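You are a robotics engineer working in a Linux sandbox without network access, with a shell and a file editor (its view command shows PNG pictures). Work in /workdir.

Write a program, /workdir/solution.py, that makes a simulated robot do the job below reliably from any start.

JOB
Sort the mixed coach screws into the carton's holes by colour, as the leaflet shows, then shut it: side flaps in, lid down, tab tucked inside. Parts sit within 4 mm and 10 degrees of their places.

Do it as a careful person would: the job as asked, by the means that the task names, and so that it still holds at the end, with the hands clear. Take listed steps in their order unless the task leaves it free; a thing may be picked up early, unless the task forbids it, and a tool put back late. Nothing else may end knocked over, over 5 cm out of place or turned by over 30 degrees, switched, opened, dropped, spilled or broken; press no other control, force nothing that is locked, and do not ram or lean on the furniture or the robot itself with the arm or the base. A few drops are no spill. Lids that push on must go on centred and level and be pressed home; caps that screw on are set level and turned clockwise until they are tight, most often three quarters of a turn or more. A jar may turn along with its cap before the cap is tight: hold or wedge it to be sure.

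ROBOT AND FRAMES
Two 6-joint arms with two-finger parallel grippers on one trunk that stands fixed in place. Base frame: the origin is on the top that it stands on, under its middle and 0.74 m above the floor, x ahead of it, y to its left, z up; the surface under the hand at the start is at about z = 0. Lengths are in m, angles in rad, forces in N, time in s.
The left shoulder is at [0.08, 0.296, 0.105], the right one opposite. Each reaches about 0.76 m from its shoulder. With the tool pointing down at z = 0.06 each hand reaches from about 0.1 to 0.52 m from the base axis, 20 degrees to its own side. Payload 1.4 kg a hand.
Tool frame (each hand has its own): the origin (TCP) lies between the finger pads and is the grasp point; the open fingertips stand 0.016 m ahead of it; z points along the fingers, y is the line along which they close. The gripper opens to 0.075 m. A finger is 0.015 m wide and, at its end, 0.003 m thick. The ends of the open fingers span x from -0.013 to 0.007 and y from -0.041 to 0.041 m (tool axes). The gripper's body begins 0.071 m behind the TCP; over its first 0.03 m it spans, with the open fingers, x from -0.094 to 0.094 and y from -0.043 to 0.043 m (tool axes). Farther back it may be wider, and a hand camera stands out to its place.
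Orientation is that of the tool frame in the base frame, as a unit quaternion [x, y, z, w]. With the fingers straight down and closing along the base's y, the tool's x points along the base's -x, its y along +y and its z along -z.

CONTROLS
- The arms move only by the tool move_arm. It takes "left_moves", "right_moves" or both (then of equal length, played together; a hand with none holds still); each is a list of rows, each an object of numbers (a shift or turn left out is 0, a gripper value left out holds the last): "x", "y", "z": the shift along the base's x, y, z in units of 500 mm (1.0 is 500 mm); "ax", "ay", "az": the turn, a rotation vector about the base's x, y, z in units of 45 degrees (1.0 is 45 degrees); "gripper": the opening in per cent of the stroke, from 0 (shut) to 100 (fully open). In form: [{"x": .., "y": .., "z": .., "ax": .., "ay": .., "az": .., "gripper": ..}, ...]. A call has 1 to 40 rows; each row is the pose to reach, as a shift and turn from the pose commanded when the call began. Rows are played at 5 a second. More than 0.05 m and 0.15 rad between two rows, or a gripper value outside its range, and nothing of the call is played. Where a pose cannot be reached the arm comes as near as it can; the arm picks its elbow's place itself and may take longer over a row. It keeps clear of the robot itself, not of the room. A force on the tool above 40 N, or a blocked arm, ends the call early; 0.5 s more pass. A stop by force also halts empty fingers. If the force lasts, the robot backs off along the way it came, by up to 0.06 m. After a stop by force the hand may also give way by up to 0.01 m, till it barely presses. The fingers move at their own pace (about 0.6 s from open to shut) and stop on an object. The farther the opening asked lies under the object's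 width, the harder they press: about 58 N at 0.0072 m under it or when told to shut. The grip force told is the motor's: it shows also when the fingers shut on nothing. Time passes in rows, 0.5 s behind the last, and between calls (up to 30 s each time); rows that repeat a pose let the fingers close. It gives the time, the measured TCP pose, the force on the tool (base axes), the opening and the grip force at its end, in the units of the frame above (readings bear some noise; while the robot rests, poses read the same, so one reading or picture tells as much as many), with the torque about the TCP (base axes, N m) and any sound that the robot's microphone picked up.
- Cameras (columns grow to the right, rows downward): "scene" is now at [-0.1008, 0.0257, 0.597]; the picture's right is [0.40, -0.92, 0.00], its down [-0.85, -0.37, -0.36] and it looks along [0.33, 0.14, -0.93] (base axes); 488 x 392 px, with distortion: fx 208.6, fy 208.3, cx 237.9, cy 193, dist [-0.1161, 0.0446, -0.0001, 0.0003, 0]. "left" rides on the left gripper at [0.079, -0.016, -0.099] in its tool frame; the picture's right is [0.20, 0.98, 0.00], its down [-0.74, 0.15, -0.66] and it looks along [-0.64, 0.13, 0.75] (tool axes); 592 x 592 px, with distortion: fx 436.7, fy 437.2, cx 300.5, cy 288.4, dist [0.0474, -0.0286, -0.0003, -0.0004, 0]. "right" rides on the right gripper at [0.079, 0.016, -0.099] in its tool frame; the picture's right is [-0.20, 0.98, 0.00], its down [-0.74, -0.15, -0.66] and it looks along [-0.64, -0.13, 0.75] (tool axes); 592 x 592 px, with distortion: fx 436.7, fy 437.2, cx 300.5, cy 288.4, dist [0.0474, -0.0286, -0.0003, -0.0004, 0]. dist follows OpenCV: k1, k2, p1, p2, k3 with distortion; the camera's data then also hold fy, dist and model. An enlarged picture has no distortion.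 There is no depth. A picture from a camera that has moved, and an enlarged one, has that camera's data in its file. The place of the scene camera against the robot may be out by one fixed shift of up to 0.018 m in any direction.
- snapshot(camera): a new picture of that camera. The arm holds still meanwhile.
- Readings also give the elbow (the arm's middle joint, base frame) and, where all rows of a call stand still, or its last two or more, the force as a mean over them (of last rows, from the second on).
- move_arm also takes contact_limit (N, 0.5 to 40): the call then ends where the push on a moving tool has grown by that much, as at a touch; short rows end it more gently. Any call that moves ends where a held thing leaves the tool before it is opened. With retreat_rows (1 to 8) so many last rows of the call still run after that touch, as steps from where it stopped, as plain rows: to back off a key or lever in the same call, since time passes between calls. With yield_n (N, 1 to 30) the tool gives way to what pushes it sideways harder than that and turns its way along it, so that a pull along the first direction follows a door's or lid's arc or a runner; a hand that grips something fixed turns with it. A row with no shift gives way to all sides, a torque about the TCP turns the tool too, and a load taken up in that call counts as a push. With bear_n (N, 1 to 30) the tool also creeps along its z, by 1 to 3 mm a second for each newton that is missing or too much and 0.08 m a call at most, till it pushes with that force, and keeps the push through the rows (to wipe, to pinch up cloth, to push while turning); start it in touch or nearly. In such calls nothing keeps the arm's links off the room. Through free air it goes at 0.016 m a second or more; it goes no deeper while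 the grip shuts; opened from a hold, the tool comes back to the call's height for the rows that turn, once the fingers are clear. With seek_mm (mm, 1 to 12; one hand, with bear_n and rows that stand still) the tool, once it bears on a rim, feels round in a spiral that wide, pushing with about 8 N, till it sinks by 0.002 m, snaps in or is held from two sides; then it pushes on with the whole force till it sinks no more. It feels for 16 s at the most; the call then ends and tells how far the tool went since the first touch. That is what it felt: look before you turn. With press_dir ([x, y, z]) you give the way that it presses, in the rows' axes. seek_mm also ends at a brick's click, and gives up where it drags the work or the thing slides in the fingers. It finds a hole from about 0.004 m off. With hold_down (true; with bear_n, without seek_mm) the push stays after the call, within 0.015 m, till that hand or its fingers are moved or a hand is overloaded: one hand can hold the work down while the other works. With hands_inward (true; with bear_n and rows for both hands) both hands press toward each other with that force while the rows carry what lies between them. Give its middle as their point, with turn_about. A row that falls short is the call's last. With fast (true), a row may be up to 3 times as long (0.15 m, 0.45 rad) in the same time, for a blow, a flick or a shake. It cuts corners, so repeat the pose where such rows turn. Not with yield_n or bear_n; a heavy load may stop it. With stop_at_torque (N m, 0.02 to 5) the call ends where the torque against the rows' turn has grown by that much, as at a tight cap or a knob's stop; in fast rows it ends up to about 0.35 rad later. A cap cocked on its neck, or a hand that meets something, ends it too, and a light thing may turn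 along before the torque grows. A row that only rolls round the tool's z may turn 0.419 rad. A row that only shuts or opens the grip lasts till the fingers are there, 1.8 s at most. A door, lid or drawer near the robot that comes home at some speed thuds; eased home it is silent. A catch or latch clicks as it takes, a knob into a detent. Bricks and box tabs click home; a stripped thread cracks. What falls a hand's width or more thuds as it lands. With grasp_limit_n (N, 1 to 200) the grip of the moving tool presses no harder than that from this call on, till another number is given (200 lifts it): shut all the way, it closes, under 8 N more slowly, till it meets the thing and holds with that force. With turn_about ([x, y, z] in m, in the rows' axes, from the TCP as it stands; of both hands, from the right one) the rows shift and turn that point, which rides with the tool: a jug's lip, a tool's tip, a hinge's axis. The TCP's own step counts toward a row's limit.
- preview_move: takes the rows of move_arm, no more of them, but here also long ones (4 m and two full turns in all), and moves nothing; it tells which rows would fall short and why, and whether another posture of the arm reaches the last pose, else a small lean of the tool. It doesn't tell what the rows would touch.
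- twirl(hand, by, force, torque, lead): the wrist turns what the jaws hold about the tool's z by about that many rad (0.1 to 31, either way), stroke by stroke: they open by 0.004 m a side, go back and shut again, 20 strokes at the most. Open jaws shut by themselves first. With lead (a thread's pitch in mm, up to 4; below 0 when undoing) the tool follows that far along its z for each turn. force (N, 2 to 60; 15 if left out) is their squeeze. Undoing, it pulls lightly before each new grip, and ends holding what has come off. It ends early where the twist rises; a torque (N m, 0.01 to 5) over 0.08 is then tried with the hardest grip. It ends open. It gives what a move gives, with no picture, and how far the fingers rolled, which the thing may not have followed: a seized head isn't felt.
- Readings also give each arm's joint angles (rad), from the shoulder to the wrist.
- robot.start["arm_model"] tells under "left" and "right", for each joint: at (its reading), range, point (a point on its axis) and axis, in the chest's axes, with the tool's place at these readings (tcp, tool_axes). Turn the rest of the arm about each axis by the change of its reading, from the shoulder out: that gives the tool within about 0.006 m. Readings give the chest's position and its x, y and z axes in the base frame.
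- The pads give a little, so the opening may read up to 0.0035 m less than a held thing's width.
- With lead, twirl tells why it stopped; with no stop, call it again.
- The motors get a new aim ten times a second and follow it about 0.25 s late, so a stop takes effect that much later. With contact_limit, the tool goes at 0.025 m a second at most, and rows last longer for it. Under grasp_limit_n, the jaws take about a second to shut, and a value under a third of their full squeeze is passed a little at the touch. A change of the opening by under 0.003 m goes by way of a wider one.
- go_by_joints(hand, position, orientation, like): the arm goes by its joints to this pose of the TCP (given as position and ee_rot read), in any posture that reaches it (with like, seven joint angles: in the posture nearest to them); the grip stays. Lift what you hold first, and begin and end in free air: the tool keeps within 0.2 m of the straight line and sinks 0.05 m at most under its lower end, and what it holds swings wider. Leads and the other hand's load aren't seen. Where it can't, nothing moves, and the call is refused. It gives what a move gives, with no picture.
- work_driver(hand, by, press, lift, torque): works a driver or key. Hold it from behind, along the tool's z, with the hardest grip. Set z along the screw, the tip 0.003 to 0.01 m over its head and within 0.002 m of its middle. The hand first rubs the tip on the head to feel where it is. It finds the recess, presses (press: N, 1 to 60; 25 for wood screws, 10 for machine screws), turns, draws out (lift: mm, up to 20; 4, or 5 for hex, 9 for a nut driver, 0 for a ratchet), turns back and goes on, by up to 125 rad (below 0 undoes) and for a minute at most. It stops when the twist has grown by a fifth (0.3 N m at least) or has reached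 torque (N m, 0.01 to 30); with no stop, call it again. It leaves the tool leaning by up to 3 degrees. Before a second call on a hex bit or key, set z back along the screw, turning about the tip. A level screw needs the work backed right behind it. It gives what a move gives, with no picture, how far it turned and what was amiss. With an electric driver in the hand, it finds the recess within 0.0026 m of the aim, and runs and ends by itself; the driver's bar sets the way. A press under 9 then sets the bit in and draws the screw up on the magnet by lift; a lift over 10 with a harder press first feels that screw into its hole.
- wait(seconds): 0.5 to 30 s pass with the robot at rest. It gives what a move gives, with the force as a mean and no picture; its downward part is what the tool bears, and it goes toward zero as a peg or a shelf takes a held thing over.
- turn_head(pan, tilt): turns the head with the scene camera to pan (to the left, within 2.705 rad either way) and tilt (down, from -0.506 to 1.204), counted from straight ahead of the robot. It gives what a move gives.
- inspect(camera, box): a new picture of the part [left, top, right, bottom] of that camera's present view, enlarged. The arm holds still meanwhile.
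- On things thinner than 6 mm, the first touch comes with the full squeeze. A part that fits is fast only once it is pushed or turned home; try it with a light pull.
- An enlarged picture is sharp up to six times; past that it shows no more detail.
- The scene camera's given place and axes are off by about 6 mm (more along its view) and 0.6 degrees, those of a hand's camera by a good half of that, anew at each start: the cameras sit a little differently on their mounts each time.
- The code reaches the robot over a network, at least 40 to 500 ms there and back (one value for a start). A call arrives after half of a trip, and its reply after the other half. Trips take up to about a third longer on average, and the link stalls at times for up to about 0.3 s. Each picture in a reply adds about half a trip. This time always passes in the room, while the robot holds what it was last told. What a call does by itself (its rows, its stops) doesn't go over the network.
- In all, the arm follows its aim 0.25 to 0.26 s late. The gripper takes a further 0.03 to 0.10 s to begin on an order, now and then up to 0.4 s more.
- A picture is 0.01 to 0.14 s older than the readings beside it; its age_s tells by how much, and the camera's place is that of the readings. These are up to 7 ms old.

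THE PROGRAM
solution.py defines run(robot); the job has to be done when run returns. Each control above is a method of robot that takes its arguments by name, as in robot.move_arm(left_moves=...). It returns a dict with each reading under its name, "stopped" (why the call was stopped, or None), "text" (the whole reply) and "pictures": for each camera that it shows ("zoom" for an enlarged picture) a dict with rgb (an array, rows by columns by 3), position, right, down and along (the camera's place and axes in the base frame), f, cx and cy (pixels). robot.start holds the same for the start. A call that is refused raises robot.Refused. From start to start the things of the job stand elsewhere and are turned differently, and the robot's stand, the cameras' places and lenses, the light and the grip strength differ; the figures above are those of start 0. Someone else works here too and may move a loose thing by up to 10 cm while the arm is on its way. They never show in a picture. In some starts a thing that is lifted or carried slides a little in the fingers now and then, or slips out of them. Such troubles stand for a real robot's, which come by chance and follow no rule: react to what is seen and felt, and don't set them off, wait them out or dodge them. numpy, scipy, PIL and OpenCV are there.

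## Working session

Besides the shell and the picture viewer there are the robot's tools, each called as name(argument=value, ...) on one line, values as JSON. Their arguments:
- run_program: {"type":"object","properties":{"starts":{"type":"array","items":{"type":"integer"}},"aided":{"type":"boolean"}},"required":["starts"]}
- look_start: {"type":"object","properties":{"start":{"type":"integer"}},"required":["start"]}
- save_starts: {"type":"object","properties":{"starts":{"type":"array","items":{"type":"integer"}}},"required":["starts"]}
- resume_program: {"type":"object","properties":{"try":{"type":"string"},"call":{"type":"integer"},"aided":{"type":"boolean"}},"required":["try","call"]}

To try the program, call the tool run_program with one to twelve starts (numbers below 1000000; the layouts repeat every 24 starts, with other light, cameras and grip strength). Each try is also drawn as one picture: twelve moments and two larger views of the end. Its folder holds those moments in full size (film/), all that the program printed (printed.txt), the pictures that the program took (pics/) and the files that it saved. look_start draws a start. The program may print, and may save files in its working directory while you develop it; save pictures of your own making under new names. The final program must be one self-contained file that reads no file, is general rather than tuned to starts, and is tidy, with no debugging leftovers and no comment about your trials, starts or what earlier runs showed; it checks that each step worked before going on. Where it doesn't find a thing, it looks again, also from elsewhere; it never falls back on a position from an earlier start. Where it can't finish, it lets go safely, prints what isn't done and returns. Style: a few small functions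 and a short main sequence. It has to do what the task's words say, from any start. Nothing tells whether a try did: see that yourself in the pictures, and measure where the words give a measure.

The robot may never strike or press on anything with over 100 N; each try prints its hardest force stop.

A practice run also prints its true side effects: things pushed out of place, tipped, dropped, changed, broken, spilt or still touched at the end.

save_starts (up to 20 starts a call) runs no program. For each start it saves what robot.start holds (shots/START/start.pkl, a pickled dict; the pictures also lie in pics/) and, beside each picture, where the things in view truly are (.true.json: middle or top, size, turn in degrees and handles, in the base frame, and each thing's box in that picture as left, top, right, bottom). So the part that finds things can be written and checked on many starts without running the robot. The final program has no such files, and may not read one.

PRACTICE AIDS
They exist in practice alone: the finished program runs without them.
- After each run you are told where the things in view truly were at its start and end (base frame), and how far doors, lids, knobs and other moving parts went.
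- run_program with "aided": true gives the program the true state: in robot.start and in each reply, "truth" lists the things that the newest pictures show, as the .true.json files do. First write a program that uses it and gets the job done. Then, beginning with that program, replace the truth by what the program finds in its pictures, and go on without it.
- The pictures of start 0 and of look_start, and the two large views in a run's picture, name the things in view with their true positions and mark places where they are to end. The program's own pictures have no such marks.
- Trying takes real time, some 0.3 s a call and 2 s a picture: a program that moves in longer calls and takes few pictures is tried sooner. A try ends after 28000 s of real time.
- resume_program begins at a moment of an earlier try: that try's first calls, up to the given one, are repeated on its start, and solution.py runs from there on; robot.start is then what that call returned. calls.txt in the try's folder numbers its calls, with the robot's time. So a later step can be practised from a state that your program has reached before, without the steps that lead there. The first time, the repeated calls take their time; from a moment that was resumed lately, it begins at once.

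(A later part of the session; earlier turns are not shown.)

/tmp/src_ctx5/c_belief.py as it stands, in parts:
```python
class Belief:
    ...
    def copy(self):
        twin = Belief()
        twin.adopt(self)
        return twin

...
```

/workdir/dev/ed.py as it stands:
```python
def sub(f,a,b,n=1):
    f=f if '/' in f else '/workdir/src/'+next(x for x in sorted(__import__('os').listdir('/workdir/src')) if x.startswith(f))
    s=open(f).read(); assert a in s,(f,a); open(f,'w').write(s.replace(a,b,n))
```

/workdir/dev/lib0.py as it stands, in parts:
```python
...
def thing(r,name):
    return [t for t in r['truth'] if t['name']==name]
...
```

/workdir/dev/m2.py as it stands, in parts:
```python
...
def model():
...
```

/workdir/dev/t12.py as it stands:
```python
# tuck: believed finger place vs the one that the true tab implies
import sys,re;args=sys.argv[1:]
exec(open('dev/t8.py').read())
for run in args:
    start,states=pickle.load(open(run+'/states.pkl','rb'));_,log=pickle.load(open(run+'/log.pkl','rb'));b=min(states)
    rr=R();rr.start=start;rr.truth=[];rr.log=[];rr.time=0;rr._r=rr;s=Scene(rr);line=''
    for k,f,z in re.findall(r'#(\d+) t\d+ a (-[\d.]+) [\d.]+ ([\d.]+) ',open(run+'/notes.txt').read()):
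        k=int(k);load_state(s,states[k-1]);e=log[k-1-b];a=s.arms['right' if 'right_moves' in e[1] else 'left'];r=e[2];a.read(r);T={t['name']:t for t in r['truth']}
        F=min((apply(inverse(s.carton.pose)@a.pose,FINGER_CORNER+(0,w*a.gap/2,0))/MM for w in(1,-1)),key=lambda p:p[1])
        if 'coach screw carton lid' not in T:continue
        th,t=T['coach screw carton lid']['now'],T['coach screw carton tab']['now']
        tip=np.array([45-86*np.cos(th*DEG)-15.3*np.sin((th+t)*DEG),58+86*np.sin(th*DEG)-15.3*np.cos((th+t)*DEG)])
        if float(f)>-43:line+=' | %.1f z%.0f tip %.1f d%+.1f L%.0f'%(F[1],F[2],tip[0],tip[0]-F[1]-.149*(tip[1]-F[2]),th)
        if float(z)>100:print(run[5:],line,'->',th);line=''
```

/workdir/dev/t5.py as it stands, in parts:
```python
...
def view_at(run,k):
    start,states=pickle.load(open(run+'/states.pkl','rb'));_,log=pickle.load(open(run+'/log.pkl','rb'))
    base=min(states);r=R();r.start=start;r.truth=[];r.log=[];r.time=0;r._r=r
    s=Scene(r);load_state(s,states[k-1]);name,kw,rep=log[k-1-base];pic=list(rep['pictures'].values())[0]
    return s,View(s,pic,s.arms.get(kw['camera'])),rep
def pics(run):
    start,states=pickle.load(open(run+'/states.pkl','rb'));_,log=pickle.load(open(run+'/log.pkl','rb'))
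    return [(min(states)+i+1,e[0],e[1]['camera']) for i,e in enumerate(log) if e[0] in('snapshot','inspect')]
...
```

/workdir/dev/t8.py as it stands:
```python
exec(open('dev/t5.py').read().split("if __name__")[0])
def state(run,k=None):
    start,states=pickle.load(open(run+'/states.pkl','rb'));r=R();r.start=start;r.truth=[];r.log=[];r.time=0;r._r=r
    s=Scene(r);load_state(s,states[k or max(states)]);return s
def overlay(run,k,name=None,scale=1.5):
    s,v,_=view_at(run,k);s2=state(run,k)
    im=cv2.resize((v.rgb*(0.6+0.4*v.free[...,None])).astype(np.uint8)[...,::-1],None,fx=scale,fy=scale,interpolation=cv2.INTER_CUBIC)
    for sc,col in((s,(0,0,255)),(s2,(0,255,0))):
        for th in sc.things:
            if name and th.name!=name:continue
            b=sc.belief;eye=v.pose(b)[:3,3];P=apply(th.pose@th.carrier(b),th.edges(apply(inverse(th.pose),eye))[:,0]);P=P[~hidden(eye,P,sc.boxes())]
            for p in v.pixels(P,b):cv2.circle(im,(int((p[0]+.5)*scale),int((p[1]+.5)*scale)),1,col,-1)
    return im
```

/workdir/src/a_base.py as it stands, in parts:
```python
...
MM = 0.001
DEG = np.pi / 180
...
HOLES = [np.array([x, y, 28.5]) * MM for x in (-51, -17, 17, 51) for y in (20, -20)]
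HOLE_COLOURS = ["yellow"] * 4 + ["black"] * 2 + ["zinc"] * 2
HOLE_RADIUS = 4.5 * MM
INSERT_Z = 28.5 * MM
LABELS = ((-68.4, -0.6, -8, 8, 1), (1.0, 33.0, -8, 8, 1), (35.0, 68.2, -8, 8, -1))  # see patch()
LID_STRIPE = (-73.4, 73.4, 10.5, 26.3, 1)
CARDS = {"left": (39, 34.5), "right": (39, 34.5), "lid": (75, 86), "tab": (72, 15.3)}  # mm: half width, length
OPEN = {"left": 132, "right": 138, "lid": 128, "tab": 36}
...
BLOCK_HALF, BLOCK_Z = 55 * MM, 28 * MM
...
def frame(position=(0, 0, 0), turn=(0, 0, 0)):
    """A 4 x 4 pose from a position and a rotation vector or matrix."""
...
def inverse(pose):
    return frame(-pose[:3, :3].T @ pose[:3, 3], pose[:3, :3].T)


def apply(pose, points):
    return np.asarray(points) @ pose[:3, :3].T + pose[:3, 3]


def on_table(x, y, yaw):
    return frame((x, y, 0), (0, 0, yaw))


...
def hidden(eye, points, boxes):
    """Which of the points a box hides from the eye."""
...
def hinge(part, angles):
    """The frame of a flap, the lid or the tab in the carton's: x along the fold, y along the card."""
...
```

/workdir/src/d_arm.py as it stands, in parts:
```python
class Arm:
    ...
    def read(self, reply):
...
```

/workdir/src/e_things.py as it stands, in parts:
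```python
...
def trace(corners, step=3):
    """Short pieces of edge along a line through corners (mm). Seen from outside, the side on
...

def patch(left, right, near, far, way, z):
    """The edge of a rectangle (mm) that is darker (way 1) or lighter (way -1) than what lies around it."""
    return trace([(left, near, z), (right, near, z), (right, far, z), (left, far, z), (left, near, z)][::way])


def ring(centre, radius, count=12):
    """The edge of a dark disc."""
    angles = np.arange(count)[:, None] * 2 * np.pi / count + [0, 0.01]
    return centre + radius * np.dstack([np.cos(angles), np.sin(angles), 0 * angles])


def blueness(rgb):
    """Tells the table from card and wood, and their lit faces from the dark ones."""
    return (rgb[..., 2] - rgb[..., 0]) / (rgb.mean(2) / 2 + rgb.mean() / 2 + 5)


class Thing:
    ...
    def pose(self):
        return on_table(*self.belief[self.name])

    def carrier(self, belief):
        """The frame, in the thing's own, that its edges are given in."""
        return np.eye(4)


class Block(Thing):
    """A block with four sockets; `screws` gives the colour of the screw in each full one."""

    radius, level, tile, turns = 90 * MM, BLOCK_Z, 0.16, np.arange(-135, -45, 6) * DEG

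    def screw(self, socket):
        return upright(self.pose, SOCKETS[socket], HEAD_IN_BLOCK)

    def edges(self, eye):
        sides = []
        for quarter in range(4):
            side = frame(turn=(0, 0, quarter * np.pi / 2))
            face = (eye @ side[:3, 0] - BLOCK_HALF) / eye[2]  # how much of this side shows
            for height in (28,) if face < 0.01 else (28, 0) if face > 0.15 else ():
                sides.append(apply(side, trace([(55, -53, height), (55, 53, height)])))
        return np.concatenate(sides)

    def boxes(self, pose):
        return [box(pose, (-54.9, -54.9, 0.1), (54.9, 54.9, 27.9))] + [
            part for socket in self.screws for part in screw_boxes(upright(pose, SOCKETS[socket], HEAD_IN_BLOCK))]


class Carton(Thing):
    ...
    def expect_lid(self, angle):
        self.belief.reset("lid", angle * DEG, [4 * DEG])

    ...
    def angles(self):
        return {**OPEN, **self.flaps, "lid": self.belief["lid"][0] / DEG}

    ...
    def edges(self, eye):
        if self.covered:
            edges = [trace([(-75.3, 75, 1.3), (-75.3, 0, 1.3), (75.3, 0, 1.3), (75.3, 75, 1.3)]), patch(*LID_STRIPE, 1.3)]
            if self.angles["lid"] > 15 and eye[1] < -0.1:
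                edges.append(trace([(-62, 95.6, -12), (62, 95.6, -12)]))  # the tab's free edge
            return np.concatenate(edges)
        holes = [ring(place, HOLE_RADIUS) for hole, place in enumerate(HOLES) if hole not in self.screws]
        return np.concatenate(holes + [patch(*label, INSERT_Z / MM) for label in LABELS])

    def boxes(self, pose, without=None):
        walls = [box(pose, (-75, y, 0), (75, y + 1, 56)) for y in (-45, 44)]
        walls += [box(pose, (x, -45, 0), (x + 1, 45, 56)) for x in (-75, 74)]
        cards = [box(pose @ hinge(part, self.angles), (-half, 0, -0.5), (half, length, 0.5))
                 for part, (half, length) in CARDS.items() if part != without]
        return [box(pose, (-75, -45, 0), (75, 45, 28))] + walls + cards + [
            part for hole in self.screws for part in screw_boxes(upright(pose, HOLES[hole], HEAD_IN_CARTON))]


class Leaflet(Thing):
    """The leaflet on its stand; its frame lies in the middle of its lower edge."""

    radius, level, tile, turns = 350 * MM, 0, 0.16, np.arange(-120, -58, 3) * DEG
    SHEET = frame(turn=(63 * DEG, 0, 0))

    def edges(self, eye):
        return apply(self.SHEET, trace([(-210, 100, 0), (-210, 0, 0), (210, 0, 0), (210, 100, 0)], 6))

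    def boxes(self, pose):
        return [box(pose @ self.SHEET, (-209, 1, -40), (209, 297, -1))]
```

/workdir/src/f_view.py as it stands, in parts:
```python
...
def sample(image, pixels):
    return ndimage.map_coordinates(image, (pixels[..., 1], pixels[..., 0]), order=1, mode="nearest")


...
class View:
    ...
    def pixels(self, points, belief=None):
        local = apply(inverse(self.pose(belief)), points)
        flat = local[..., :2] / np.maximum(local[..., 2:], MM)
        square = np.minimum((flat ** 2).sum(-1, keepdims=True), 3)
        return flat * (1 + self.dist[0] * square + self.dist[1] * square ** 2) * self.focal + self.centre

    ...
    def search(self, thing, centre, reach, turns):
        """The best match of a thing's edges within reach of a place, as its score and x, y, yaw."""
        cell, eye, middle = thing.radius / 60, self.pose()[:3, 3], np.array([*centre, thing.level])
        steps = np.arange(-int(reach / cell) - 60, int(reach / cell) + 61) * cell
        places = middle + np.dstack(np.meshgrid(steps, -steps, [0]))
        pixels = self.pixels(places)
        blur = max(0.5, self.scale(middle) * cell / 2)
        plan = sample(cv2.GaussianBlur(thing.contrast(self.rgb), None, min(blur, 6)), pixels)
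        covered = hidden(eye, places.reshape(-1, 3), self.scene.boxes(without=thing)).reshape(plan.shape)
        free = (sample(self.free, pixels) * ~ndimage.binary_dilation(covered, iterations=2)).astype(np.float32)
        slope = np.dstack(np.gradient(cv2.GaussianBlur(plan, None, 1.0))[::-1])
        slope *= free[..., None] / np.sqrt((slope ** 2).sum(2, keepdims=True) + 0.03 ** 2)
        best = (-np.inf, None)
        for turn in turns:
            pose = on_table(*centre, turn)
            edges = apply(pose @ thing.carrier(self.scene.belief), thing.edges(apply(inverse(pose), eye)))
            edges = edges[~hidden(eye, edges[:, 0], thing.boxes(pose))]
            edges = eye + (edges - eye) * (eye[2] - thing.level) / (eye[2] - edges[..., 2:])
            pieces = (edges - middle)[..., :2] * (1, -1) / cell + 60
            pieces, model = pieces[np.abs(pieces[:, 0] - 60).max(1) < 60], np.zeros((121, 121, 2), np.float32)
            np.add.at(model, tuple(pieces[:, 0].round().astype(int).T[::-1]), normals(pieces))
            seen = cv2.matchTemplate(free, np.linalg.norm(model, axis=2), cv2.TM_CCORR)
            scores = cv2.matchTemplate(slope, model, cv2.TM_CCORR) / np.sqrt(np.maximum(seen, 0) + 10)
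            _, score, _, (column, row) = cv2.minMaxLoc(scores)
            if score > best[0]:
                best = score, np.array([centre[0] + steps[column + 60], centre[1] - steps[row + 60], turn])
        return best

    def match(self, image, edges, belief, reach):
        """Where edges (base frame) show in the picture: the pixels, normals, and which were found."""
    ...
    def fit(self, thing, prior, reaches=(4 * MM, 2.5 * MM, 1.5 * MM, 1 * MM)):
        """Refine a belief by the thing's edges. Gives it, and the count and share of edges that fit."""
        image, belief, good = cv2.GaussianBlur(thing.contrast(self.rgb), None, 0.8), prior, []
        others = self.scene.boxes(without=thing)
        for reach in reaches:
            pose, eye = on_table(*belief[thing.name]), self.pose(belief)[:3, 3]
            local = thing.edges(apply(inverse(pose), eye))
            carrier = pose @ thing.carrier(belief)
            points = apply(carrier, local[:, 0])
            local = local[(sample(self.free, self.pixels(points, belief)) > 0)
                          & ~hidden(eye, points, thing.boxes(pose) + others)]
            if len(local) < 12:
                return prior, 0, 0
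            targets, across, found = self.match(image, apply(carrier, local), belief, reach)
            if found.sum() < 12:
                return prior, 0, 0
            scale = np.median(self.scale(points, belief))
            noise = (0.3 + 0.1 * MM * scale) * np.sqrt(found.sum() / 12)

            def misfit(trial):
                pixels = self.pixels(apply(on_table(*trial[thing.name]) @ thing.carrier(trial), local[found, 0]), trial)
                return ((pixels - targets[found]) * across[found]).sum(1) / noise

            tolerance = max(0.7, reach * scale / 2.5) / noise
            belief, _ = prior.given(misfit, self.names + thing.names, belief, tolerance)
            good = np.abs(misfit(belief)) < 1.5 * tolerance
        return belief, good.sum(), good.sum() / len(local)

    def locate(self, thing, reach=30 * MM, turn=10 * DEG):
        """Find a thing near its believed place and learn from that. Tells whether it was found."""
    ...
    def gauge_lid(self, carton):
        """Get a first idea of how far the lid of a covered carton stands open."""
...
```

View /workdir/runs/038_start52/film.png

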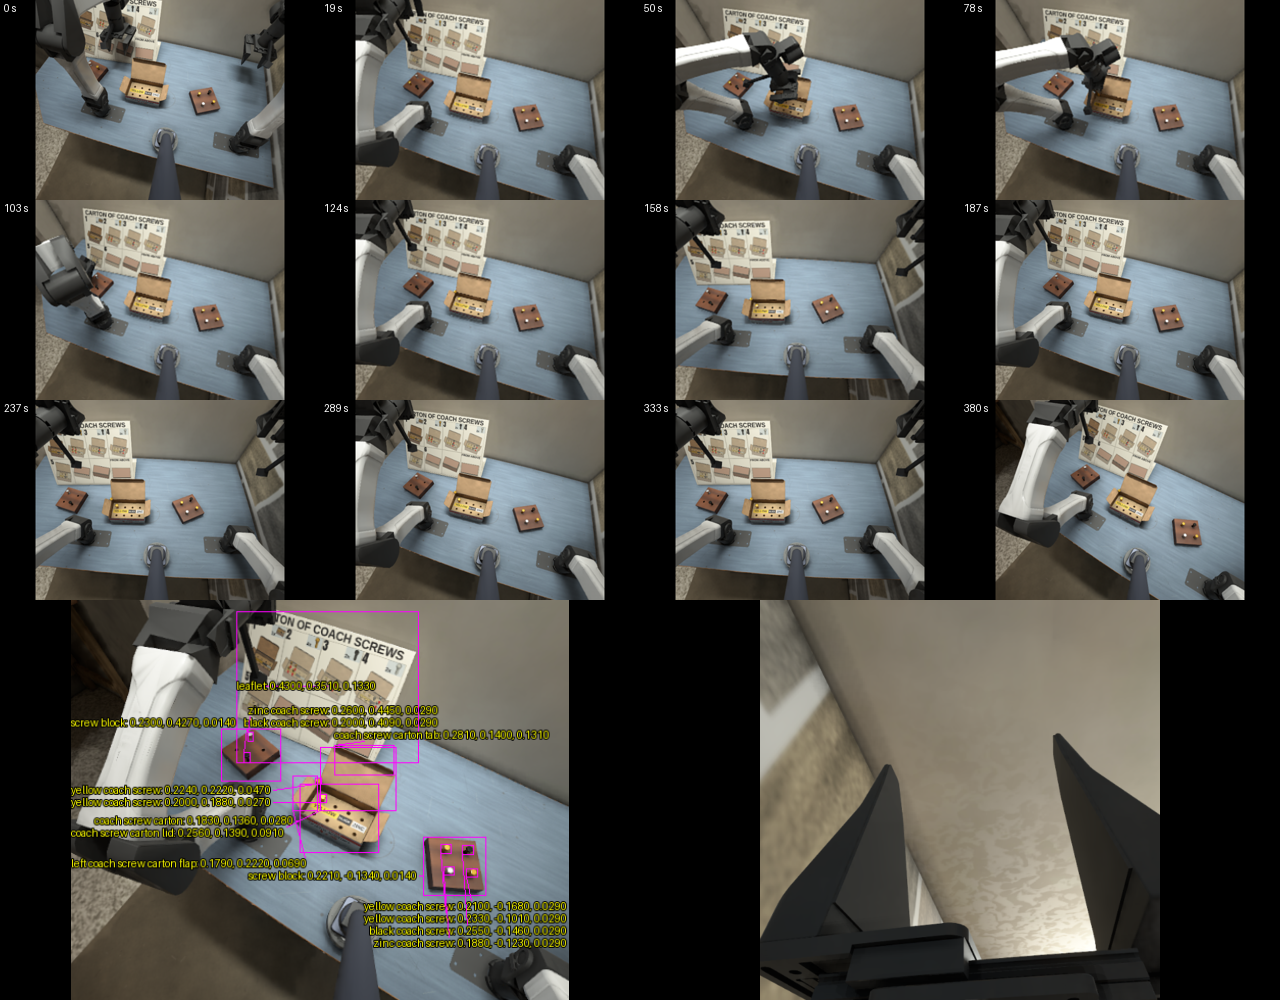

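```bash
cd /workdir && sed -n '/a lid C/,$p' runs/038_start39/notes.txt | grep -v "colours\|block\|leaflet" | cut -c1-170 | grep -v " a -[0-9]" ; python3 dev/t12.py runs/038_start{26,27,29,30,33,49,38,39,40,41,42}
```

```text
#243 t483 a lid C[179 154] -82.0 L 12.3 R 12.3 lid 31.1 tab 32.0
#245 t487 locate scene camera carton 180 0.769 0.461  prior err [-11.15   0.76] -0.1
#245 t487 locate scene camera carton 155 0.654 0 MOVED prior err [-11.15   0.76] -0.1
#245 t487 a lid seen 31.5 C[179 154] -82.0 L 12.3 R 12.3 lid 31.1 tab 32.0
#245 t487 way  1 right [113 30]
#248 t496 locate right carton 140 0.881 2.6  prior err [-10.61   0.14] -0.4
#250 t498 locate right carton 129 0.872 2.31  prior err [-10.61   0.36] -0.3
   TEXT heard: thud, thud
   TEXT heard: thud
   TEXT heard: thud, thud
#263 t524 locate scene camera carton 166 0.667 0.847  prior err [-17.93  -1.83] -2.3
#263 t524 locate scene camera carton 166 0.667 0 MOVED prior err [-17.93  -1.83] -2.3
#263 t524 a lid seen 27.7 C[186 156] -80.0 L 1.5 R 1.5 lid 0.0 tab 5.8
#263 t524 TROUBLE the lid is not home
#267 t529 locate scene camera carton 173 0.695 0.0942  prior err [-22.52  -1.76] -0.5
#267 t529 locate scene camera carton 173 0.695 0 MOVED prior err [-22.52  -1.76] -0.5
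#272 t529 a lid seen 27.8 C[186 156] -80.0 L 1.5 R 1.5 lid 0.0 tab 5.8
#272 t529 way  1 right [114 30]
#275 t559 locate right carton 56 0.394 3.92  prior err [-22.8   -1.19] -0.6
#275 t559 locate right carton 66 0.475 7.31e-21 MOVED prior err [-22.8   -1.19] -0.6
#275 t559 TROUBLE the carton is not where it was
#280 t568 locate scene camera carton 170 0.683 0.149  prior err [-22.8   -1.19] -0.6
#280 t568 locate scene camera carton 170 0.683 0 MOVED prior err [-22.8   -1.19] -0.6
#285 t568 a lid seen 27.8 C[186 156] -80.0 L 1.5 R 1.5 lid 0.0 tab 5.8
#285 t568 way  0.94 right [114 38]
#289 t595 locate right carton 77 0.558 1.28e-20 MOVED prior err [-21.78   2.47] -0.5
#291 t597 locate right carton 44 0.297 1.48  prior err [-12.58 -25.26] -0.3
#291 t597 locate right carton 41 0.283 0 MOVED prior err [-12.58 -25.26] -0.3
#291 t597 TROUBLE the carton is not where it was
#296 t606 locate scene camera carton 175 0.703 0.348  prior err [-12.58 -25.26] -0.3
#296 t606 locate scene camera carton 175 0.703 0 MOVED prior err [-12.58 -25.26] -0.3
#301 t606 a lid seen 27.5 C[186 156] -80.0 L 1.5 lid 0.0 tab 5.8
#301 t606 way  1 left [-95.7 30]
#304 t637 locate left carton 54 0.394 2.89  prior err [-22.77  -4.8 ] -0.7
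#304 t637 locate left carton 55 0.401 2.84e-21 MOVED prior err [-22.77  -4.8 ] -0.7
#304 t637 TROUBLE the carton is not where it was
#309 t645 locate scene camera carton 171 0.687 0.148  prior err [-22.77  -4.8 ] -0.7
#309 t645 locate scene camera carton 171 0.687 0 MOVED prior err [-22.77  -4.8 ] -0.7
#314 t645 a lid seen 27.8 C[186 156] -80.0 lid 0.0 tab 5.8
#314 t645 way  0.776 right [114 38]
#317 t674 locate right carton 93 0.55 5.09e-21 MOVED prior err [-22.73  -0.54] -0.7
#319 t677 locate right carton 35 0.292 2.85  prior err [-10.64 -28.41] -0.2
#319 t677 locate right carton 33 0.275 0 MOVED prior err [-10.64 -28.41] -0.2
#319 t677 TROUBLE the carton is not where it was
#324 t685 locate scene camera carton 174 0.699 0.554  prior err [-10.64 -28.41] -0.2
#324 t685 locate scene camera carton 174 0.699 0 MOVED prior err [-10.64 -28.41] -0.2
#329 t685 a lid seen 27.9 C[186 156] -80.0 lid 0.0 tab 5.8
#329 t685 way  0.717 left [-95.7 30]
#332 t714 locate left carton 68 0.469 2.96  prior err [-22.71  -1.65] -0.7
#332 t714 locate left carton 64 0.451 2.35e-22 MOVED prior err [-22.71  -1.65] -0.7
#332 t714 TROUBLE the carton is not where it was
#337 t723 locate scene camera carton 172 0.827 0.32  prior err [-22.71  -1.65] -0.7
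#337 t723 locate scene camera carton 173 0.832 0 MOVED prior err [-22.71  -1.65] -0.7
#342 t723 a lid seen -0.504 C[186 156] -80.0 lid 0.0 tab 5.8
real 1261 s cpu 227
038_start26  | -40.2 z78 tip -36.2 d+0.8 L37 | -36.2 z75 tip -32.8 d+0.3 L36 | -34.3 z68 tip -36.0 d-3.2 L24 | -35.5 z63 tip -37.2 d-3.0 L20 | -38.0 z61 tip -38.1 d-0.9 L16 -> 32.1
038_start26  | -38.4 z77 tip -38.2 d-2.5 L33 | -36.4 z74 tip -36.6 d-2.6 L31 | -32.3 z64 tip -39.4 d-6.5 L12 | -33.0 z59 tip -41.2 d-7.2 L7 | -33.4 z56 tip -42.5 d-7.3 L-0 -> 0.0
038_start27  | -37.6 z76 tip -36.4 d-1.2 L33 | -38.8 z73 tip -36.2 d+0.5 L30 | -35.5 z65 tip -38.7 d-3.1 L15 | -36.6 z60 tip -42.0 d-4.4 L7 | -38.5 z57 tip -42.5 d-2.0 L-0 -> 0.0
038_start29  | -39.7 z76 tip -38.3 d-0.8 L31 | -37.5 z73 tip -36.6 d-1.0 L28 | -33.9 z64 tip -39.3 d-4.6 L10 | -33.2 z61 tip -40.4 d-7.0 L11 | -35.9 z56 tip -42.5 d-4.6 L-0 -> 0.0
038_start30  | -38.7 z77 tip -36.1 d-0.2 L34 | -38.6 z76 tip -35.9 d-0.0 L34 | -39.9 z66 tip -39.3 d+0.3 L17 | -41.2 z61 tip -42.7 d-0.0 L6 | -43.0 z58 tip -42.5 d+2.8 L-0 -> 0.0
038_start33  | -38.6 z76 tip -36.3 d-0.1 L33 | -38.2 z73 tip -35.7 d+0.6 L29 | -39.1 z67 tip -37.7 d+0.8 L19 | -40.3 z63 tip -41.2 d-0.4 L12 | -42.0 z58 tip -42.5 d+1.7 L-0 -> 0.0
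038_start49  | -39.4 z76 tip -38.9 d-1.1 L29 | -38.2 z73 tip -37.8 d-1.0 L26 | -33.7 z64 tip -40.2 d-5.3 L9 | -33.3 z58 tip -42.1 d-6.8 L2 | -33.6 z56 tip -42.5 d-7.0 L-0 -> 0.0
038_start38  | -39.0 z78 tip -36.9 d-0.7 L34 | -36.6 z74 tip -34.8 d-0.6 L32 | -31.2 z65 tip -38.5 d-6.6 L12 | -32.5 z62 tip -38.8 d-6.2 L12 | -35.8 z57 tip -42.5 d-4.6 L-0 -> 0.0
038_start39  | -39.6 z76 tip -38.1 d-0.8 L32 | -37.8 z74 tip -36.5 d-1.0 L31 | -33.3 z64 tip -39.0 d-5.0 L11 | -34.5 z62 tip -40.4 d-5.7 L12 | -36.5 z56 tip -42.5 d-4.0 L-0 -> 0.0
038_start40  | -38.2 z75 tip -40.3 d-3.5 L27 | -37.7 z72 tip -40.6 d-3.7 L23 | -38.2 z63 tip -43.2 d-3.8 L8 | -38.7 z60 tip -53.5 d-13.4 L1 | -42.1 z59 tip -54.2 d-10.8 L0 -> 21.8
038_start40  | -37.4 z76 tip -41.0 d-4.3 L24 | -36.7 z70 tip -40.4 d-4.3 L22 | -36.5 z62 tip -42.7 d-4.5 L5 | -36.5 z59 tip -42.5 d-3.7 L-0 | -38.6 z58 tip -42.5 d-1.7 L-0 -> 0.0
038_start41  | -40.1 z76 tip -39.6 d-1.2 L29 | -38.9 z72 tip -39.5 d-1.5 L23 | -38.7 z64 tip -42.0 d-2.2 L9 | -38.3 z59 tip -42.5 d-1.8 L-0 | -40.2 z59 tip -42.5 d+0.1 L-0 -> 0.0
038_start42  | -37.8 z76 tip -39.1 d-2.9 L29 | -38.0 z74 tip -39.3 d-2.7 L27 | -38.2 z59 tip -42.5 d-1.8 L-0 | -39.5 z59 tip -42.5 d-0.7 L-0 | -41.2 z59 tip -42.5 d+1.1 L-0 -> 0.0
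```

```bash
cd /workdir && python3 - <<'E'
exec(open('dev/t8.py').read())
a=overlay('runs/038_start39',245,'carton',1);b=overlay('runs/038_start39',263,'carton',1);c=overlay('runs/038_start39',342,'carton',1)
print(a.shape)
f=lambda i:cv2.resize(i,(int(i.shape[1]*430/i.shape[0]),430),interpolation=cv2.INTER_AREA)
cv2.imwrite('dev/v.png',np.hstack([f(a),f(b),f(c)]))
E
cat dev/t11.py
```

```text
(392, 488, 3)
# covered-carton pictures: fit quality and errors against the truth
import sys,re;args=sys.argv[1:]
exec(open('dev/t8.py').read())
ims=[]
for run in args:
    for k,kind,cam in pics(run):
        s,v,rep=view_at(run,k);c=s.carton
        if not c.covered:continue
        T={t['name']:t for t in rep.get('truth',[])};out=[];s.note=lambda *w:out.append(w[3:])
        x,y,yaw=s.belief['carton']
        if cam=='scene':
            def score(angle):
                c.expect_lid(angle);return v.search(c,(x,y),30*MM,yaw+np.arange(-10,11,2.5)*DEG)[0]
            sc={a:score(a) for a in range(0,56,4)};c.expect_lid(max(sc,key=sc.get))
        ok=v.locate(c);t=T.get('coach screw carton');l=T.get('coach screw carton lid')
        print(run[5:],k,cam,ok,_fmt([list(o) for o in out]),'lid %.1f'%c.angles['lid'],'true',l and l['now'],t and (s.belief['carton'][:2]-t['centre'][:2])/MM,t and '%.1f'%(s.belief['carton'][2]/DEG-t['yaw']),cam=='scene' and '%.1f/%.1f'%(sc[0],max(list(sc.values())[1:])))
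        im=v.rgb.astype(np.uint8)[...,::-1].copy();eye=v.pose()[:3,3];P=apply(c.pose@c.carrier(s.belief),c.edges(apply(inverse(c.pose),eye))[:,0]);P=P[~hidden(eye,P,s.boxes())]
        for p in v.pixels(P):cv2.circle(im,(int(p[0]+.5),int(p[1]+.5)),1,(0,255,0),-1)
        ims.append(cv2.resize(im,(400,400),interpolation=cv2.INTER_AREA))
ims=ims[:12];ims+=[ims[0]*0]*(-len(ims)%4);cv2.imwrite('dev/v.png',np.vstack([np.hstack(ims[i:i+4]) for i in range(0,len(ims),4)]))
```

View /workdir/dev/v.png

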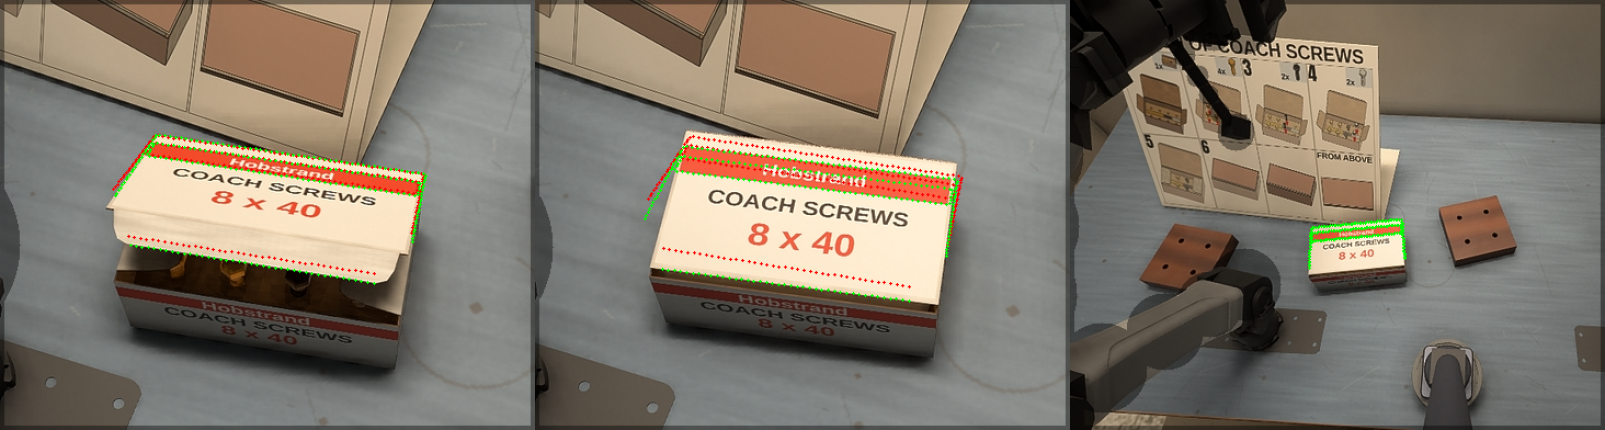

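```bash
cd /workdir && python3 - <<'E'
exec(open('/workdir/dev/ed.py').read())
sub('e','''            if self.angles["lid"] > 15 and eye[1] < -0.1:
                edges.append(trace([(-62, 95.6, -12), (62, 95.6, -12)]))  # the tab's free edge
''','''            if eye[1] < -0.1:  # from the front, the card ends at the tab's free edge or, when shut, at its fold
                end = (95.6, -12) if self.angles["lid"] > 15 else (86, 1)
                edges.append(trace([(-62, *end), (62, *end)]))
''')
E
cat > dev/t13.py <<'E'
# scene zooms of the covered carton: shut vs ajar
import sys,re;args=sys.argv[1:]
exec(open('dev/t8.py').read())
for run in args:
    line=''
    for k,kind,cam in pics(run):
        s,v,rep=view_at(run,k);c=s.carton
        if not c.covered or kind!='inspect':continue
        x,y,yaw=s.belief['carton']
        if np.abs(v.pixels(np.array([x,y,.06]))-np.array(v.rgb.shape[1::-1])/2).max()>60 or 'carton' not in [t.name for t in s.things]:continue
        T={t['name']:t for t in rep.get('truth',[])};out=[];s.note=lambda *w:out.append(w[4])
        def score(angle):
            c.expect_lid(angle);return v.search(c,(x,y),30*MM,yaw+np.arange(-10,11,2.5)*DEG)[0]
        sc={a:score(a) for a in range(0,56,4)};c.expect_lid(max(sc,key=sc.get))
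        ok=v.locate(c);l=T.get('coach screw carton lid')
        line+=' | %d %s %.1f(%s) %.1f/%.1f'%(k,'%.2f'%max(out+[0]) if ok else 'NO',c.angles['lid'],l and l['now'],max(list(sc.values())[:4]),max(list(sc.values())[4:]))
    print(run[5:],line,flush=True)
E
python3 dev/t13.py runs/038_start{26,27,29,30,33,49} > /tmp/a.txt & python3 dev/t13.py runs/038_start{38,39,40,41,42} runs/036_start{27,35}; wait; cat /tmp/a.txt
```

```text
038_start38  | 239 0.89 34.4(34.1) 10.1/13.9 | 257 0.90 -0.1(None) 14.4/11.4
038_start39  | 245 0.77 31.5(31.1) 8.3/12.1 | 263 0.78 0.8(0.0) 11.8/10.7 | 285 0.73 27.8(0.0) 11.1/12.8 | 342 0.73 28.0(0.0) 11.4/12.7
038_start40  | 234 0.80 33.2(33.3) 10.0/12.2 | 252 0.88 21.2(21.8) 11.7/13.3 | 279 0.94 0.2(0.0) 14.2/10.4
038_start41  | 273 0.80 35.3(35.1) 9.2/12.9 | 291 0.97 0.2(0.0) 14.3/11.0
038_start42  | 249 0.80 36.7(36.7) 8.7/12.1 | 267 0.94 0.3(0.0) 14.1/9.9
036_start27  | 239 0.78 35.3(35.5) 9.2/12.9
036_start35  | 237 0.88 35.5(None) 9.7/13.3 | 255 0.93 26.0(None) 12.6/14.3 | 273 0.97 22.6(None) 12.5/14.4 | 291 0.96 22.8(None) 12.7/14.5 | 309 0.92 21.1(None) 12.5/14.0 | 327 0.87 -0.2(None) 13.7/12.4
038_start26  | 248 0.82 32.6(32.4) 9.4/12.8 | 266 0.80 32.4(32.1) 9.6/12.4 | 293 0.96 0.6(0.0) 14.0/11.3
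038_start27  | 250 0.78 35.4(35.8) 8.8/12.9 | 268 0.97 0.3(0.0) 14.3/11.3
038_start29  | 239 0.84 35.7(35.4) 8.9/13.2 | 257 0.98 0.3(None) 14.4/12.1
038_start30  | 231 0.81 34.2(33.8) 9.9/12.7 | 249 0.90 0.1(0.0) 14.3/9.3
038_start33  | 238 0.82 32.0(31.9) 11.8/12.9 | 256 0.86 -0.6(0.0) 13.9/9.6
038_start49  | 241 0.89 34.8(None) 10.0/13.8 | 259 0.94 -0.1(None) 14.5/11.2
```

```bash
cd /workdir && python3 - <<'E'
exec(open('dev/t8.py').read())
out=[]
for run,k in (('runs/036_start24',194),('runs/038_start27',268),('runs/038_start42',267),('runs/038_start29',257)):
    s,v,_=view_at(run,k);s=state(run,k if k<max(pickle.load(open(run+'/states.pkl','rb'))[1]) else None);v.scene=s
    X,Z=np.meshgrid(np.arange(-90,90,.25),np.arange(70,-10,-.25));g=np.dstack([X,0*X-45,Z])*MM
    px=v.pixels(apply(s.carton.pose,g));im=np.dstack([sample(v.rgb[...,c],px) for c in (2,1,0)])
    b=blueness(im[...,::-1]);prof=np.median(b[:,np.abs(X[0])>40][:,40:-40],axis=1);d=np.diff(prof)
    z=Z[1:,0];m=(z>25)&(z<54);print('top',z[m][d[m].argmin()],'bottom',z[m][d[m].argmax()])
    im=np.clip(im*1.6,0,255).astype(np.uint8).copy()
    for x in range(-80,81,10):
        for y in range(0,61,10):cv2.circle(im,((x+90)*4,(70-y)*4),1,(0,255,0),-1)
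    out.append(im)
cv2.imwrite('dev/v.png',np.vstack([np.hstack(out[:2]),np.hstack(out[2:])]))
E
```

```text
top 50.25 bottom 40.0
top 49.5 bottom 39.5
top 49.0 bottom 39.25
top 49.5 bottom 39.25
```

View /workdir/dev/v.png

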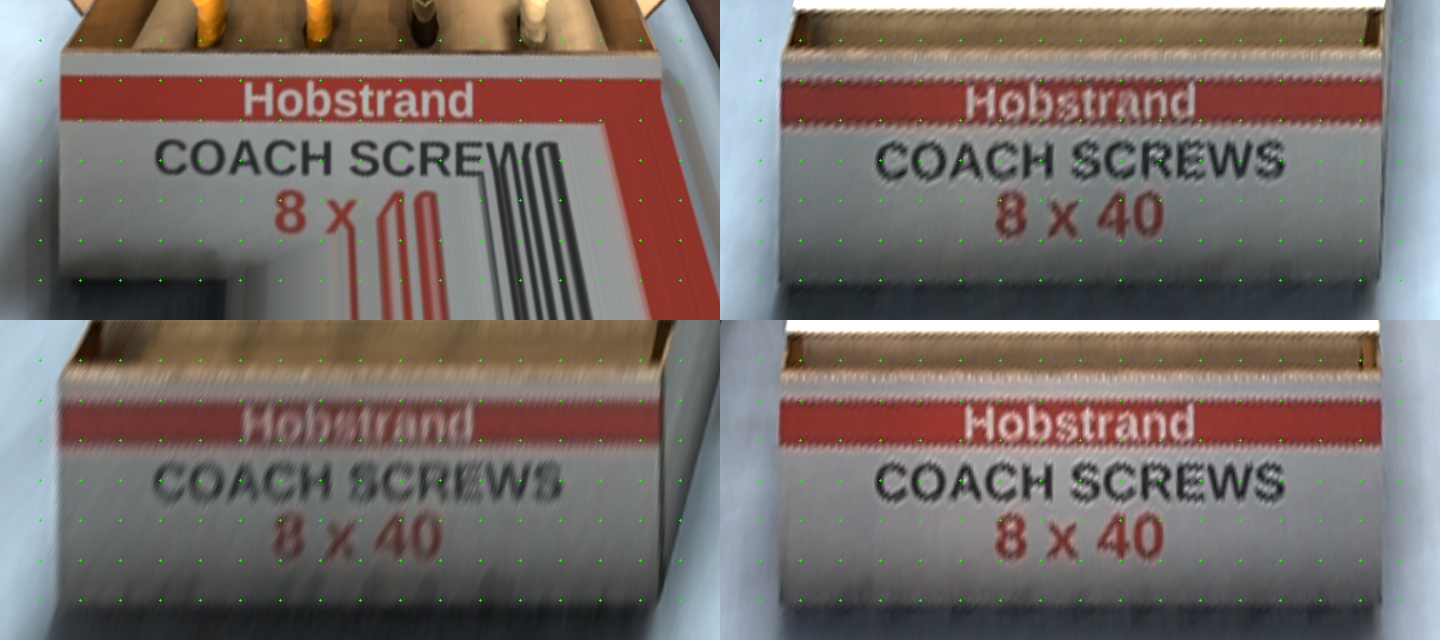

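```bash
cd /workdir && python3 - <<'E'
exec(open('/workdir/dev/ed.py').read())
s=open('src/e_things.py').read()
i=s.index('    def carrier(self, belief):\n        """The frame');j=s.index('\n\nclass Block')
s=s[:i].rstrip('\n')+'\n'+s[j:]
i=s.index('    def carrier(self, belief):');j=s.index('    def boxes(self, pose, without=None)')
s=s[:i]+'''    def edges(self, eye, belief):
        if not self.covered:
            return np.concatenate([rim for hole, rim in enumerate(HOLE_RIMS) if hole not in self.screws] + LABELS)
        lid = hinge("lid", {"lid": belief["lid"][0] / DEG})
        if eye[1] > -0.1:
            return apply(lid, LID_PRINT)
        end = TAB_EDGE if self.angles["lid"] > 15 else TAB_FOLD
        return np.concatenate([apply(lid, LID_PRINT), apply(lid, end), FRONT_STRIPE])

'''+s[j:]
s=s.replace('def edges(self, eye):','def edges(self, eye, belief):')
s=s.replace('''def patch(left, right, near, far, way, z):
    """The edge of a rectangle (mm) that is darker (way 1) or lighter (way -1) than what lies around it."""
    return trace([(left, near, z), (right, near, z), (right, far, z), (left, far, z), (left, near, z)][::way])
''','''def patch(left, right, near, far, z, dark=True):
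    """The edge of a rectangle (mm) that is darker or lighter than what lies around it."""
    corners = [(left, near, z), (right, near, z), (right, far, z), (left, far, z), (left, near, z)]
    return trace(corners if dark else corners[::-1])
''')
s=s.replace('''def blueness(rgb):''','''# The edges that the carton is known by. Those of the lid and the tab are given in the lid's frame.
HOLE_RIMS = [ring(place, 4.5 * MM) for place in HOLES]
LABELS = [patch(-68.4, -0.6, -8, 8, 28.5), patch(1, 33, -8, 8, 28.5), patch(35, 68.2, -8, 8, 28.5, dark=False)]
FRONT_STRIPE = apply(frame(turn=(90 * DEG, 0, 0)), patch(-74.5, 74.5, 39.6, 50.2, 45.2))
LID_PRINT = np.concatenate([trace([(-75.3, 75, 1.3), (-75.3, 0, 1.3), (75.3, 0, 1.3), (75.3, 75, 1.3)]),
                            patch(-73.4, 73.4, 10.5, 26.3, 1.3)])
TAB_FOLD, TAB_EDGE = trace([(-62, 86, 1), (62, 86, 1)]), trace([(-62, 95.6, -12), (62, 95.6, -12)])


def blueness(rgb):''')
open('src/e_things.py','w').write(s)
sub('a','HOLE_RADIUS = 4.5 * MM\n','')
sub('a','''LABELS = ((-68.4, -0.6, -8, 8, 1), (1.0, 33.0, -8, 8, 1), (35.0, 68.2, -8, 8, -1))  # see patch()
LID_STRIPE = (-73.4, 73.4, 10.5, 26.3, 1)
''','')
sub('f','edges = apply(pose @ thing.carrier(self.scene.belief), thing.edges(apply(inverse(pose), eye)))','edges = apply(pose, thing.edges(apply(inverse(pose), eye), self.scene.belief))')
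sub('f','''            local = thing.edges(apply(inverse(pose), eye))
            carrier = pose @ thing.carrier(belief)
            points = apply(carrier, local[:, 0])
            local = local[(sample(self.free, self.pixels(points, belief)) > 0)
                          & ~hidden(eye, points, thing.boxes(pose) + others)]
            if len(local) < 12:
                return prior, 0, 0
            targets, across, found = self.match(image, apply(carrier, local), belief, reach)
            if found.sum() < 12:
                return prior, 0, 0
            scale = np.median(self.scale(points, belief))
            noise = (0.3 + 0.1 * MM * scale) * np.sqrt(found.sum() / 12)

            def misfit(trial):
                pixels = self.pixels(apply(on_table(*trial[thing.name]) @ thing.carrier(trial), local[found, 0]), trial)
                return ((pixels - targets[found]) * across[found]).sum(1) / noise
''','''            model = functools.partial(thing.edges, apply(inverse(pose), eye))
            edges = apply(pose, model(belief))
            shown = (sample(self.free, self.pixels(edges[:, 0], belief)) > 0) & ~hidden(
                eye, edges[:, 0], thing.boxes(pose) + others)
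            targets, across, found = self.match(image, edges, belief, reach)
            found &= shown
            if found.sum() < 12:
                return prior, 0, 0
            scale = np.median(self.scale(edges[:, 0], belief))
            noise = (0.3 + 0.1 * MM * scale) * np.sqrt(found.sum() / 12)

            def misfit(trial):
                pixels = self.pixels(apply(on_table(*trial[thing.name]), model(trial)[found, 0]), trial)
                return ((pixels - targets[found]) * across[found]).sum(1) / noise
''')
sub('f','good.sum() / len(local)','good.sum() / shown.sum()')
sub('e','''    def edges(self, eye, belief):
        sides = []
        for quarter in range(4):
            side = frame(turn=(0, 0, quarter * np.pi / 2))
            face = (eye @ side[:3, 0] - BLOCK_HALF) / eye[2]  # how much of this side shows
            for height in (28,) if face < 0.01 else (28, 0) if face > 0.15 else ():
                sides.append(apply(side, trace([(55, -53, height), (55, 53, height)])))
''','''    def edges(self, eye, belief):
        sides = []
        for side in (frame(turn=(0, 0, quarter * np.pi / 2)) for quarter in range(4)):
            face = (eye @ side[:3, 0] - BLOCK_HALF) / eye[2]  # how much of this side shows
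            for height in (BLOCK_Z,) if face < 0.01 else (BLOCK_Z, 0) if face > 0.15 else ():
                sides.append(apply(side, self.EDGE + (0, 0, height)))
''')
sub('e','''np.arange(-135, -45, 6) * DEG
''','''np.arange(-135, -45, 6) * DEG
    EDGE = trace([(55, -53, 0), (55, 53, 0)])
''')
sub('e','''    SHEET = frame(turn=(63 * DEG, 0, 0))
''','''    SHEET = frame(turn=(63 * DEG, 0, 0))
    EDGE = apply(SHEET, trace([(-210, 100, 0), (-210, 0, 0), (210, 0, 0), (210, 100, 0)], 6))
''')
sub('e','''        return apply(self.SHEET, trace([(-210, 100, 0), (-210, 0, 0), (210, 0, 0), (210, 100, 0)], 6))
''','''        return self.EDGE
''')
sub('dev/t8.py','th.pose@th.carrier(b),th.edges(apply(inverse(th.pose),eye))','th.pose,th.edges(apply(inverse(th.pose),eye),b)')
sub('dev/t11.py','c.pose@c.carrier(s.belief),c.edges(apply(inverse(c.pose),eye))','c.pose,c.edges(apply(inverse(c.pose),eye),s.belief)')
E
python3 dev/t13.py runs/038_start{26,27,29,30,33,49} > /tmp/a.txt & python3 dev/t13.py runs/038_start{38,39,40,41,42} runs/036_start{27,35}; wait; cat /tmp/a.txt
```

```text
038_start38  | 239 0.92 34.6(34.1) 11.5/15.5 | 257 0.96 0.2(None) 15.1/13.0
038_start39  | 245 0.82 31.4(31.1) 9.1/14.5 | 263 0.88 0.1(0.0) 12.8/11.3 | 285 0.84 2.6(0.0) 12.2/10.3 | 342 0.89 1.6(0.0) 12.6/10.8
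038_start40  | 234 0.85 33.4(33.3) 10.6/13.9 | 252 0.90 21.4(21.8) 11.9/14.6 | 279 0.95 -0.3(0.0) 14.3/11.5
038_start41  | 273 0.85 35.4(35.1) 10.0/14.8 | 291 0.95 -2.8(0.0) 14.2/11.4
038_start42  | 249 0.85 36.8(36.7) 9.4/13.7 | 267 0.92 -2.4(0.0) 14.1/9.9
036_start27  | 239 0.84 35.3(35.5) 9.8/16.0
036_start35  | 237 0.91 35.5(None) 10.6/15.5 | 255 0.95 26.1(None) 13.3/16.5 | 273 0.98 22.7(None) 12.9/17.0 | 291 0.97 22.8(None) 14.4/16.9 | 309 0.94 21.1(None) 14.3/16.1 | 327 0.90 -0.8(None) 14.7/12.9
038_start26  | 248 0.84 32.6(32.4) 10.7/15.7 | 266 0.87 32.3(32.1) 10.7/15.2 | 293 0.96 0.0(0.0) 14.8/13.2
038_start27  | 250 0.82 35.7(35.8) 9.9/15.9 | 268 0.98 -0.2(0.0) 15.0/12.8
038_start29  | 239 0.89 35.8(35.4) 9.5/16.2 | 257 0.98 -0.0(None) 15.9/14.2
038_start30  | 231 0.85 34.1(33.8) 10.8/12.9 | 249 0.92 -2.5(0.0) 14.0/9.6
038_start33  | 238 0.86 32.2(31.9) 11.1/14.0 | 256 0.95 -2.4(0.0) 13.8/10.9
038_start49  | 241 0.91 35.1(None) 11.3/14.9 | 259 0.97 -2.8(None) 14.3/11.4
```

```bash
cd /workdir && cat > /tmp/r.py <<'E'
exec(open('dev/t8.py').read())
ims=[]
for run,k in (('038_start39',285),('038_start39',263),('038_start41',291),('038_start49',259),('038_start30',249),('038_start27',268),('038_start38',257),('038_start26',293)):
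    s,v,rep=view_at('runs/'+run,k);c=s.carton;s.note=lambda *w:0
    v.gauge_lid(c);a0=c.angles['lid'];v.locate(c)
    eye=v.pose()[:3,3];E=c.edges(apply(inverse(c.pose),eye),s.belief);W=apply(c.pose,E)
    t,ac,f=v.match(cv2.GaussianBlur(blueness(v.rgb),None,.8),W,s.belief,2*MM)
    r=((t-v.pixels(W[:,0]))*ac).sum(1)/v.scale(W[:,0])/MM
    n=np.cumsum([0,25,50,25,49,5,49,5,41,50,4,50,4]);print(run,k,a0,'%.1f'%c.angles['lid'],' '.join('%s %.1f(%.0f%%)'%(nm,np.median(r[a:b]),100*f[a:b].mean()) for nm,a,b in zip('side hinge side st1 - st2 - fold f1 - f2 -'.split(),n,n[1:]) if nm!='-'))
E
python3 /tmp/r.py
```

```text
038_start39 285 8.0 2.6 side 0.9(100%) hinge 2.1(32%) side 0.9(100%) st1 0.0(100%) st2 0.4(100%) fold -0.4(100%) f1 0.0(100%) f2 0.9(60%)
038_start39 263 0.0 0.1 side 0.3(80%) hinge 1.0(44%) side 0.3(96%) st1 -0.1(100%) st2 0.3(100%) fold 0.1(100%) f1 0.0(100%) f2 0.3(100%)
038_start41 291 4.0 -2.8 side 0.0(80%) hinge 0.3(100%) side 1.1(100%) st1 -0.3(100%) st2 0.0(100%) fold 1.0(95%) f1 0.1(100%) f2 -0.1(98%)
038_start49 259 4.0 -2.8 side 0.9(100%) hinge 0.3(100%) side 0.0(80%) st1 -0.2(100%) st2 0.0(100%) fold 0.9(100%) f1 0.3(100%) f2 -0.1(96%)
038_start30 249 4.0 -2.5 side 0.0(68%) hinge 0.3(100%) side 1.1(96%) st1 -0.3(100%) st2 0.1(100%) fold 0.7(78%) f1 0.0(100%) f2 0.0(90%)
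038_start27 268 0.0 -0.2 side 0.3(76%) hinge 0.3(100%) side 0.3(100%) st1 -0.3(100%) st2 0.3(100%) fold 0.1(100%) f1 0.1(100%) f2 0.1(100%)
038_start38 257 8.0 0.2 side 0.2(92%) hinge 0.5(100%) side 0.1(88%) st1 -0.3(100%) st2 0.3(100%) fold 0.0(66%) f1 0.0(100%) f2 0.1(98%)
038_start26 293 0.0 0.0 side 0.0(80%) hinge 0.2(100%) side 0.1(68%) st1 -0.3(100%) st2 0.4(100%) fold 0.1(100%) f1 0.1(100%) f2 0.3(100%)
```

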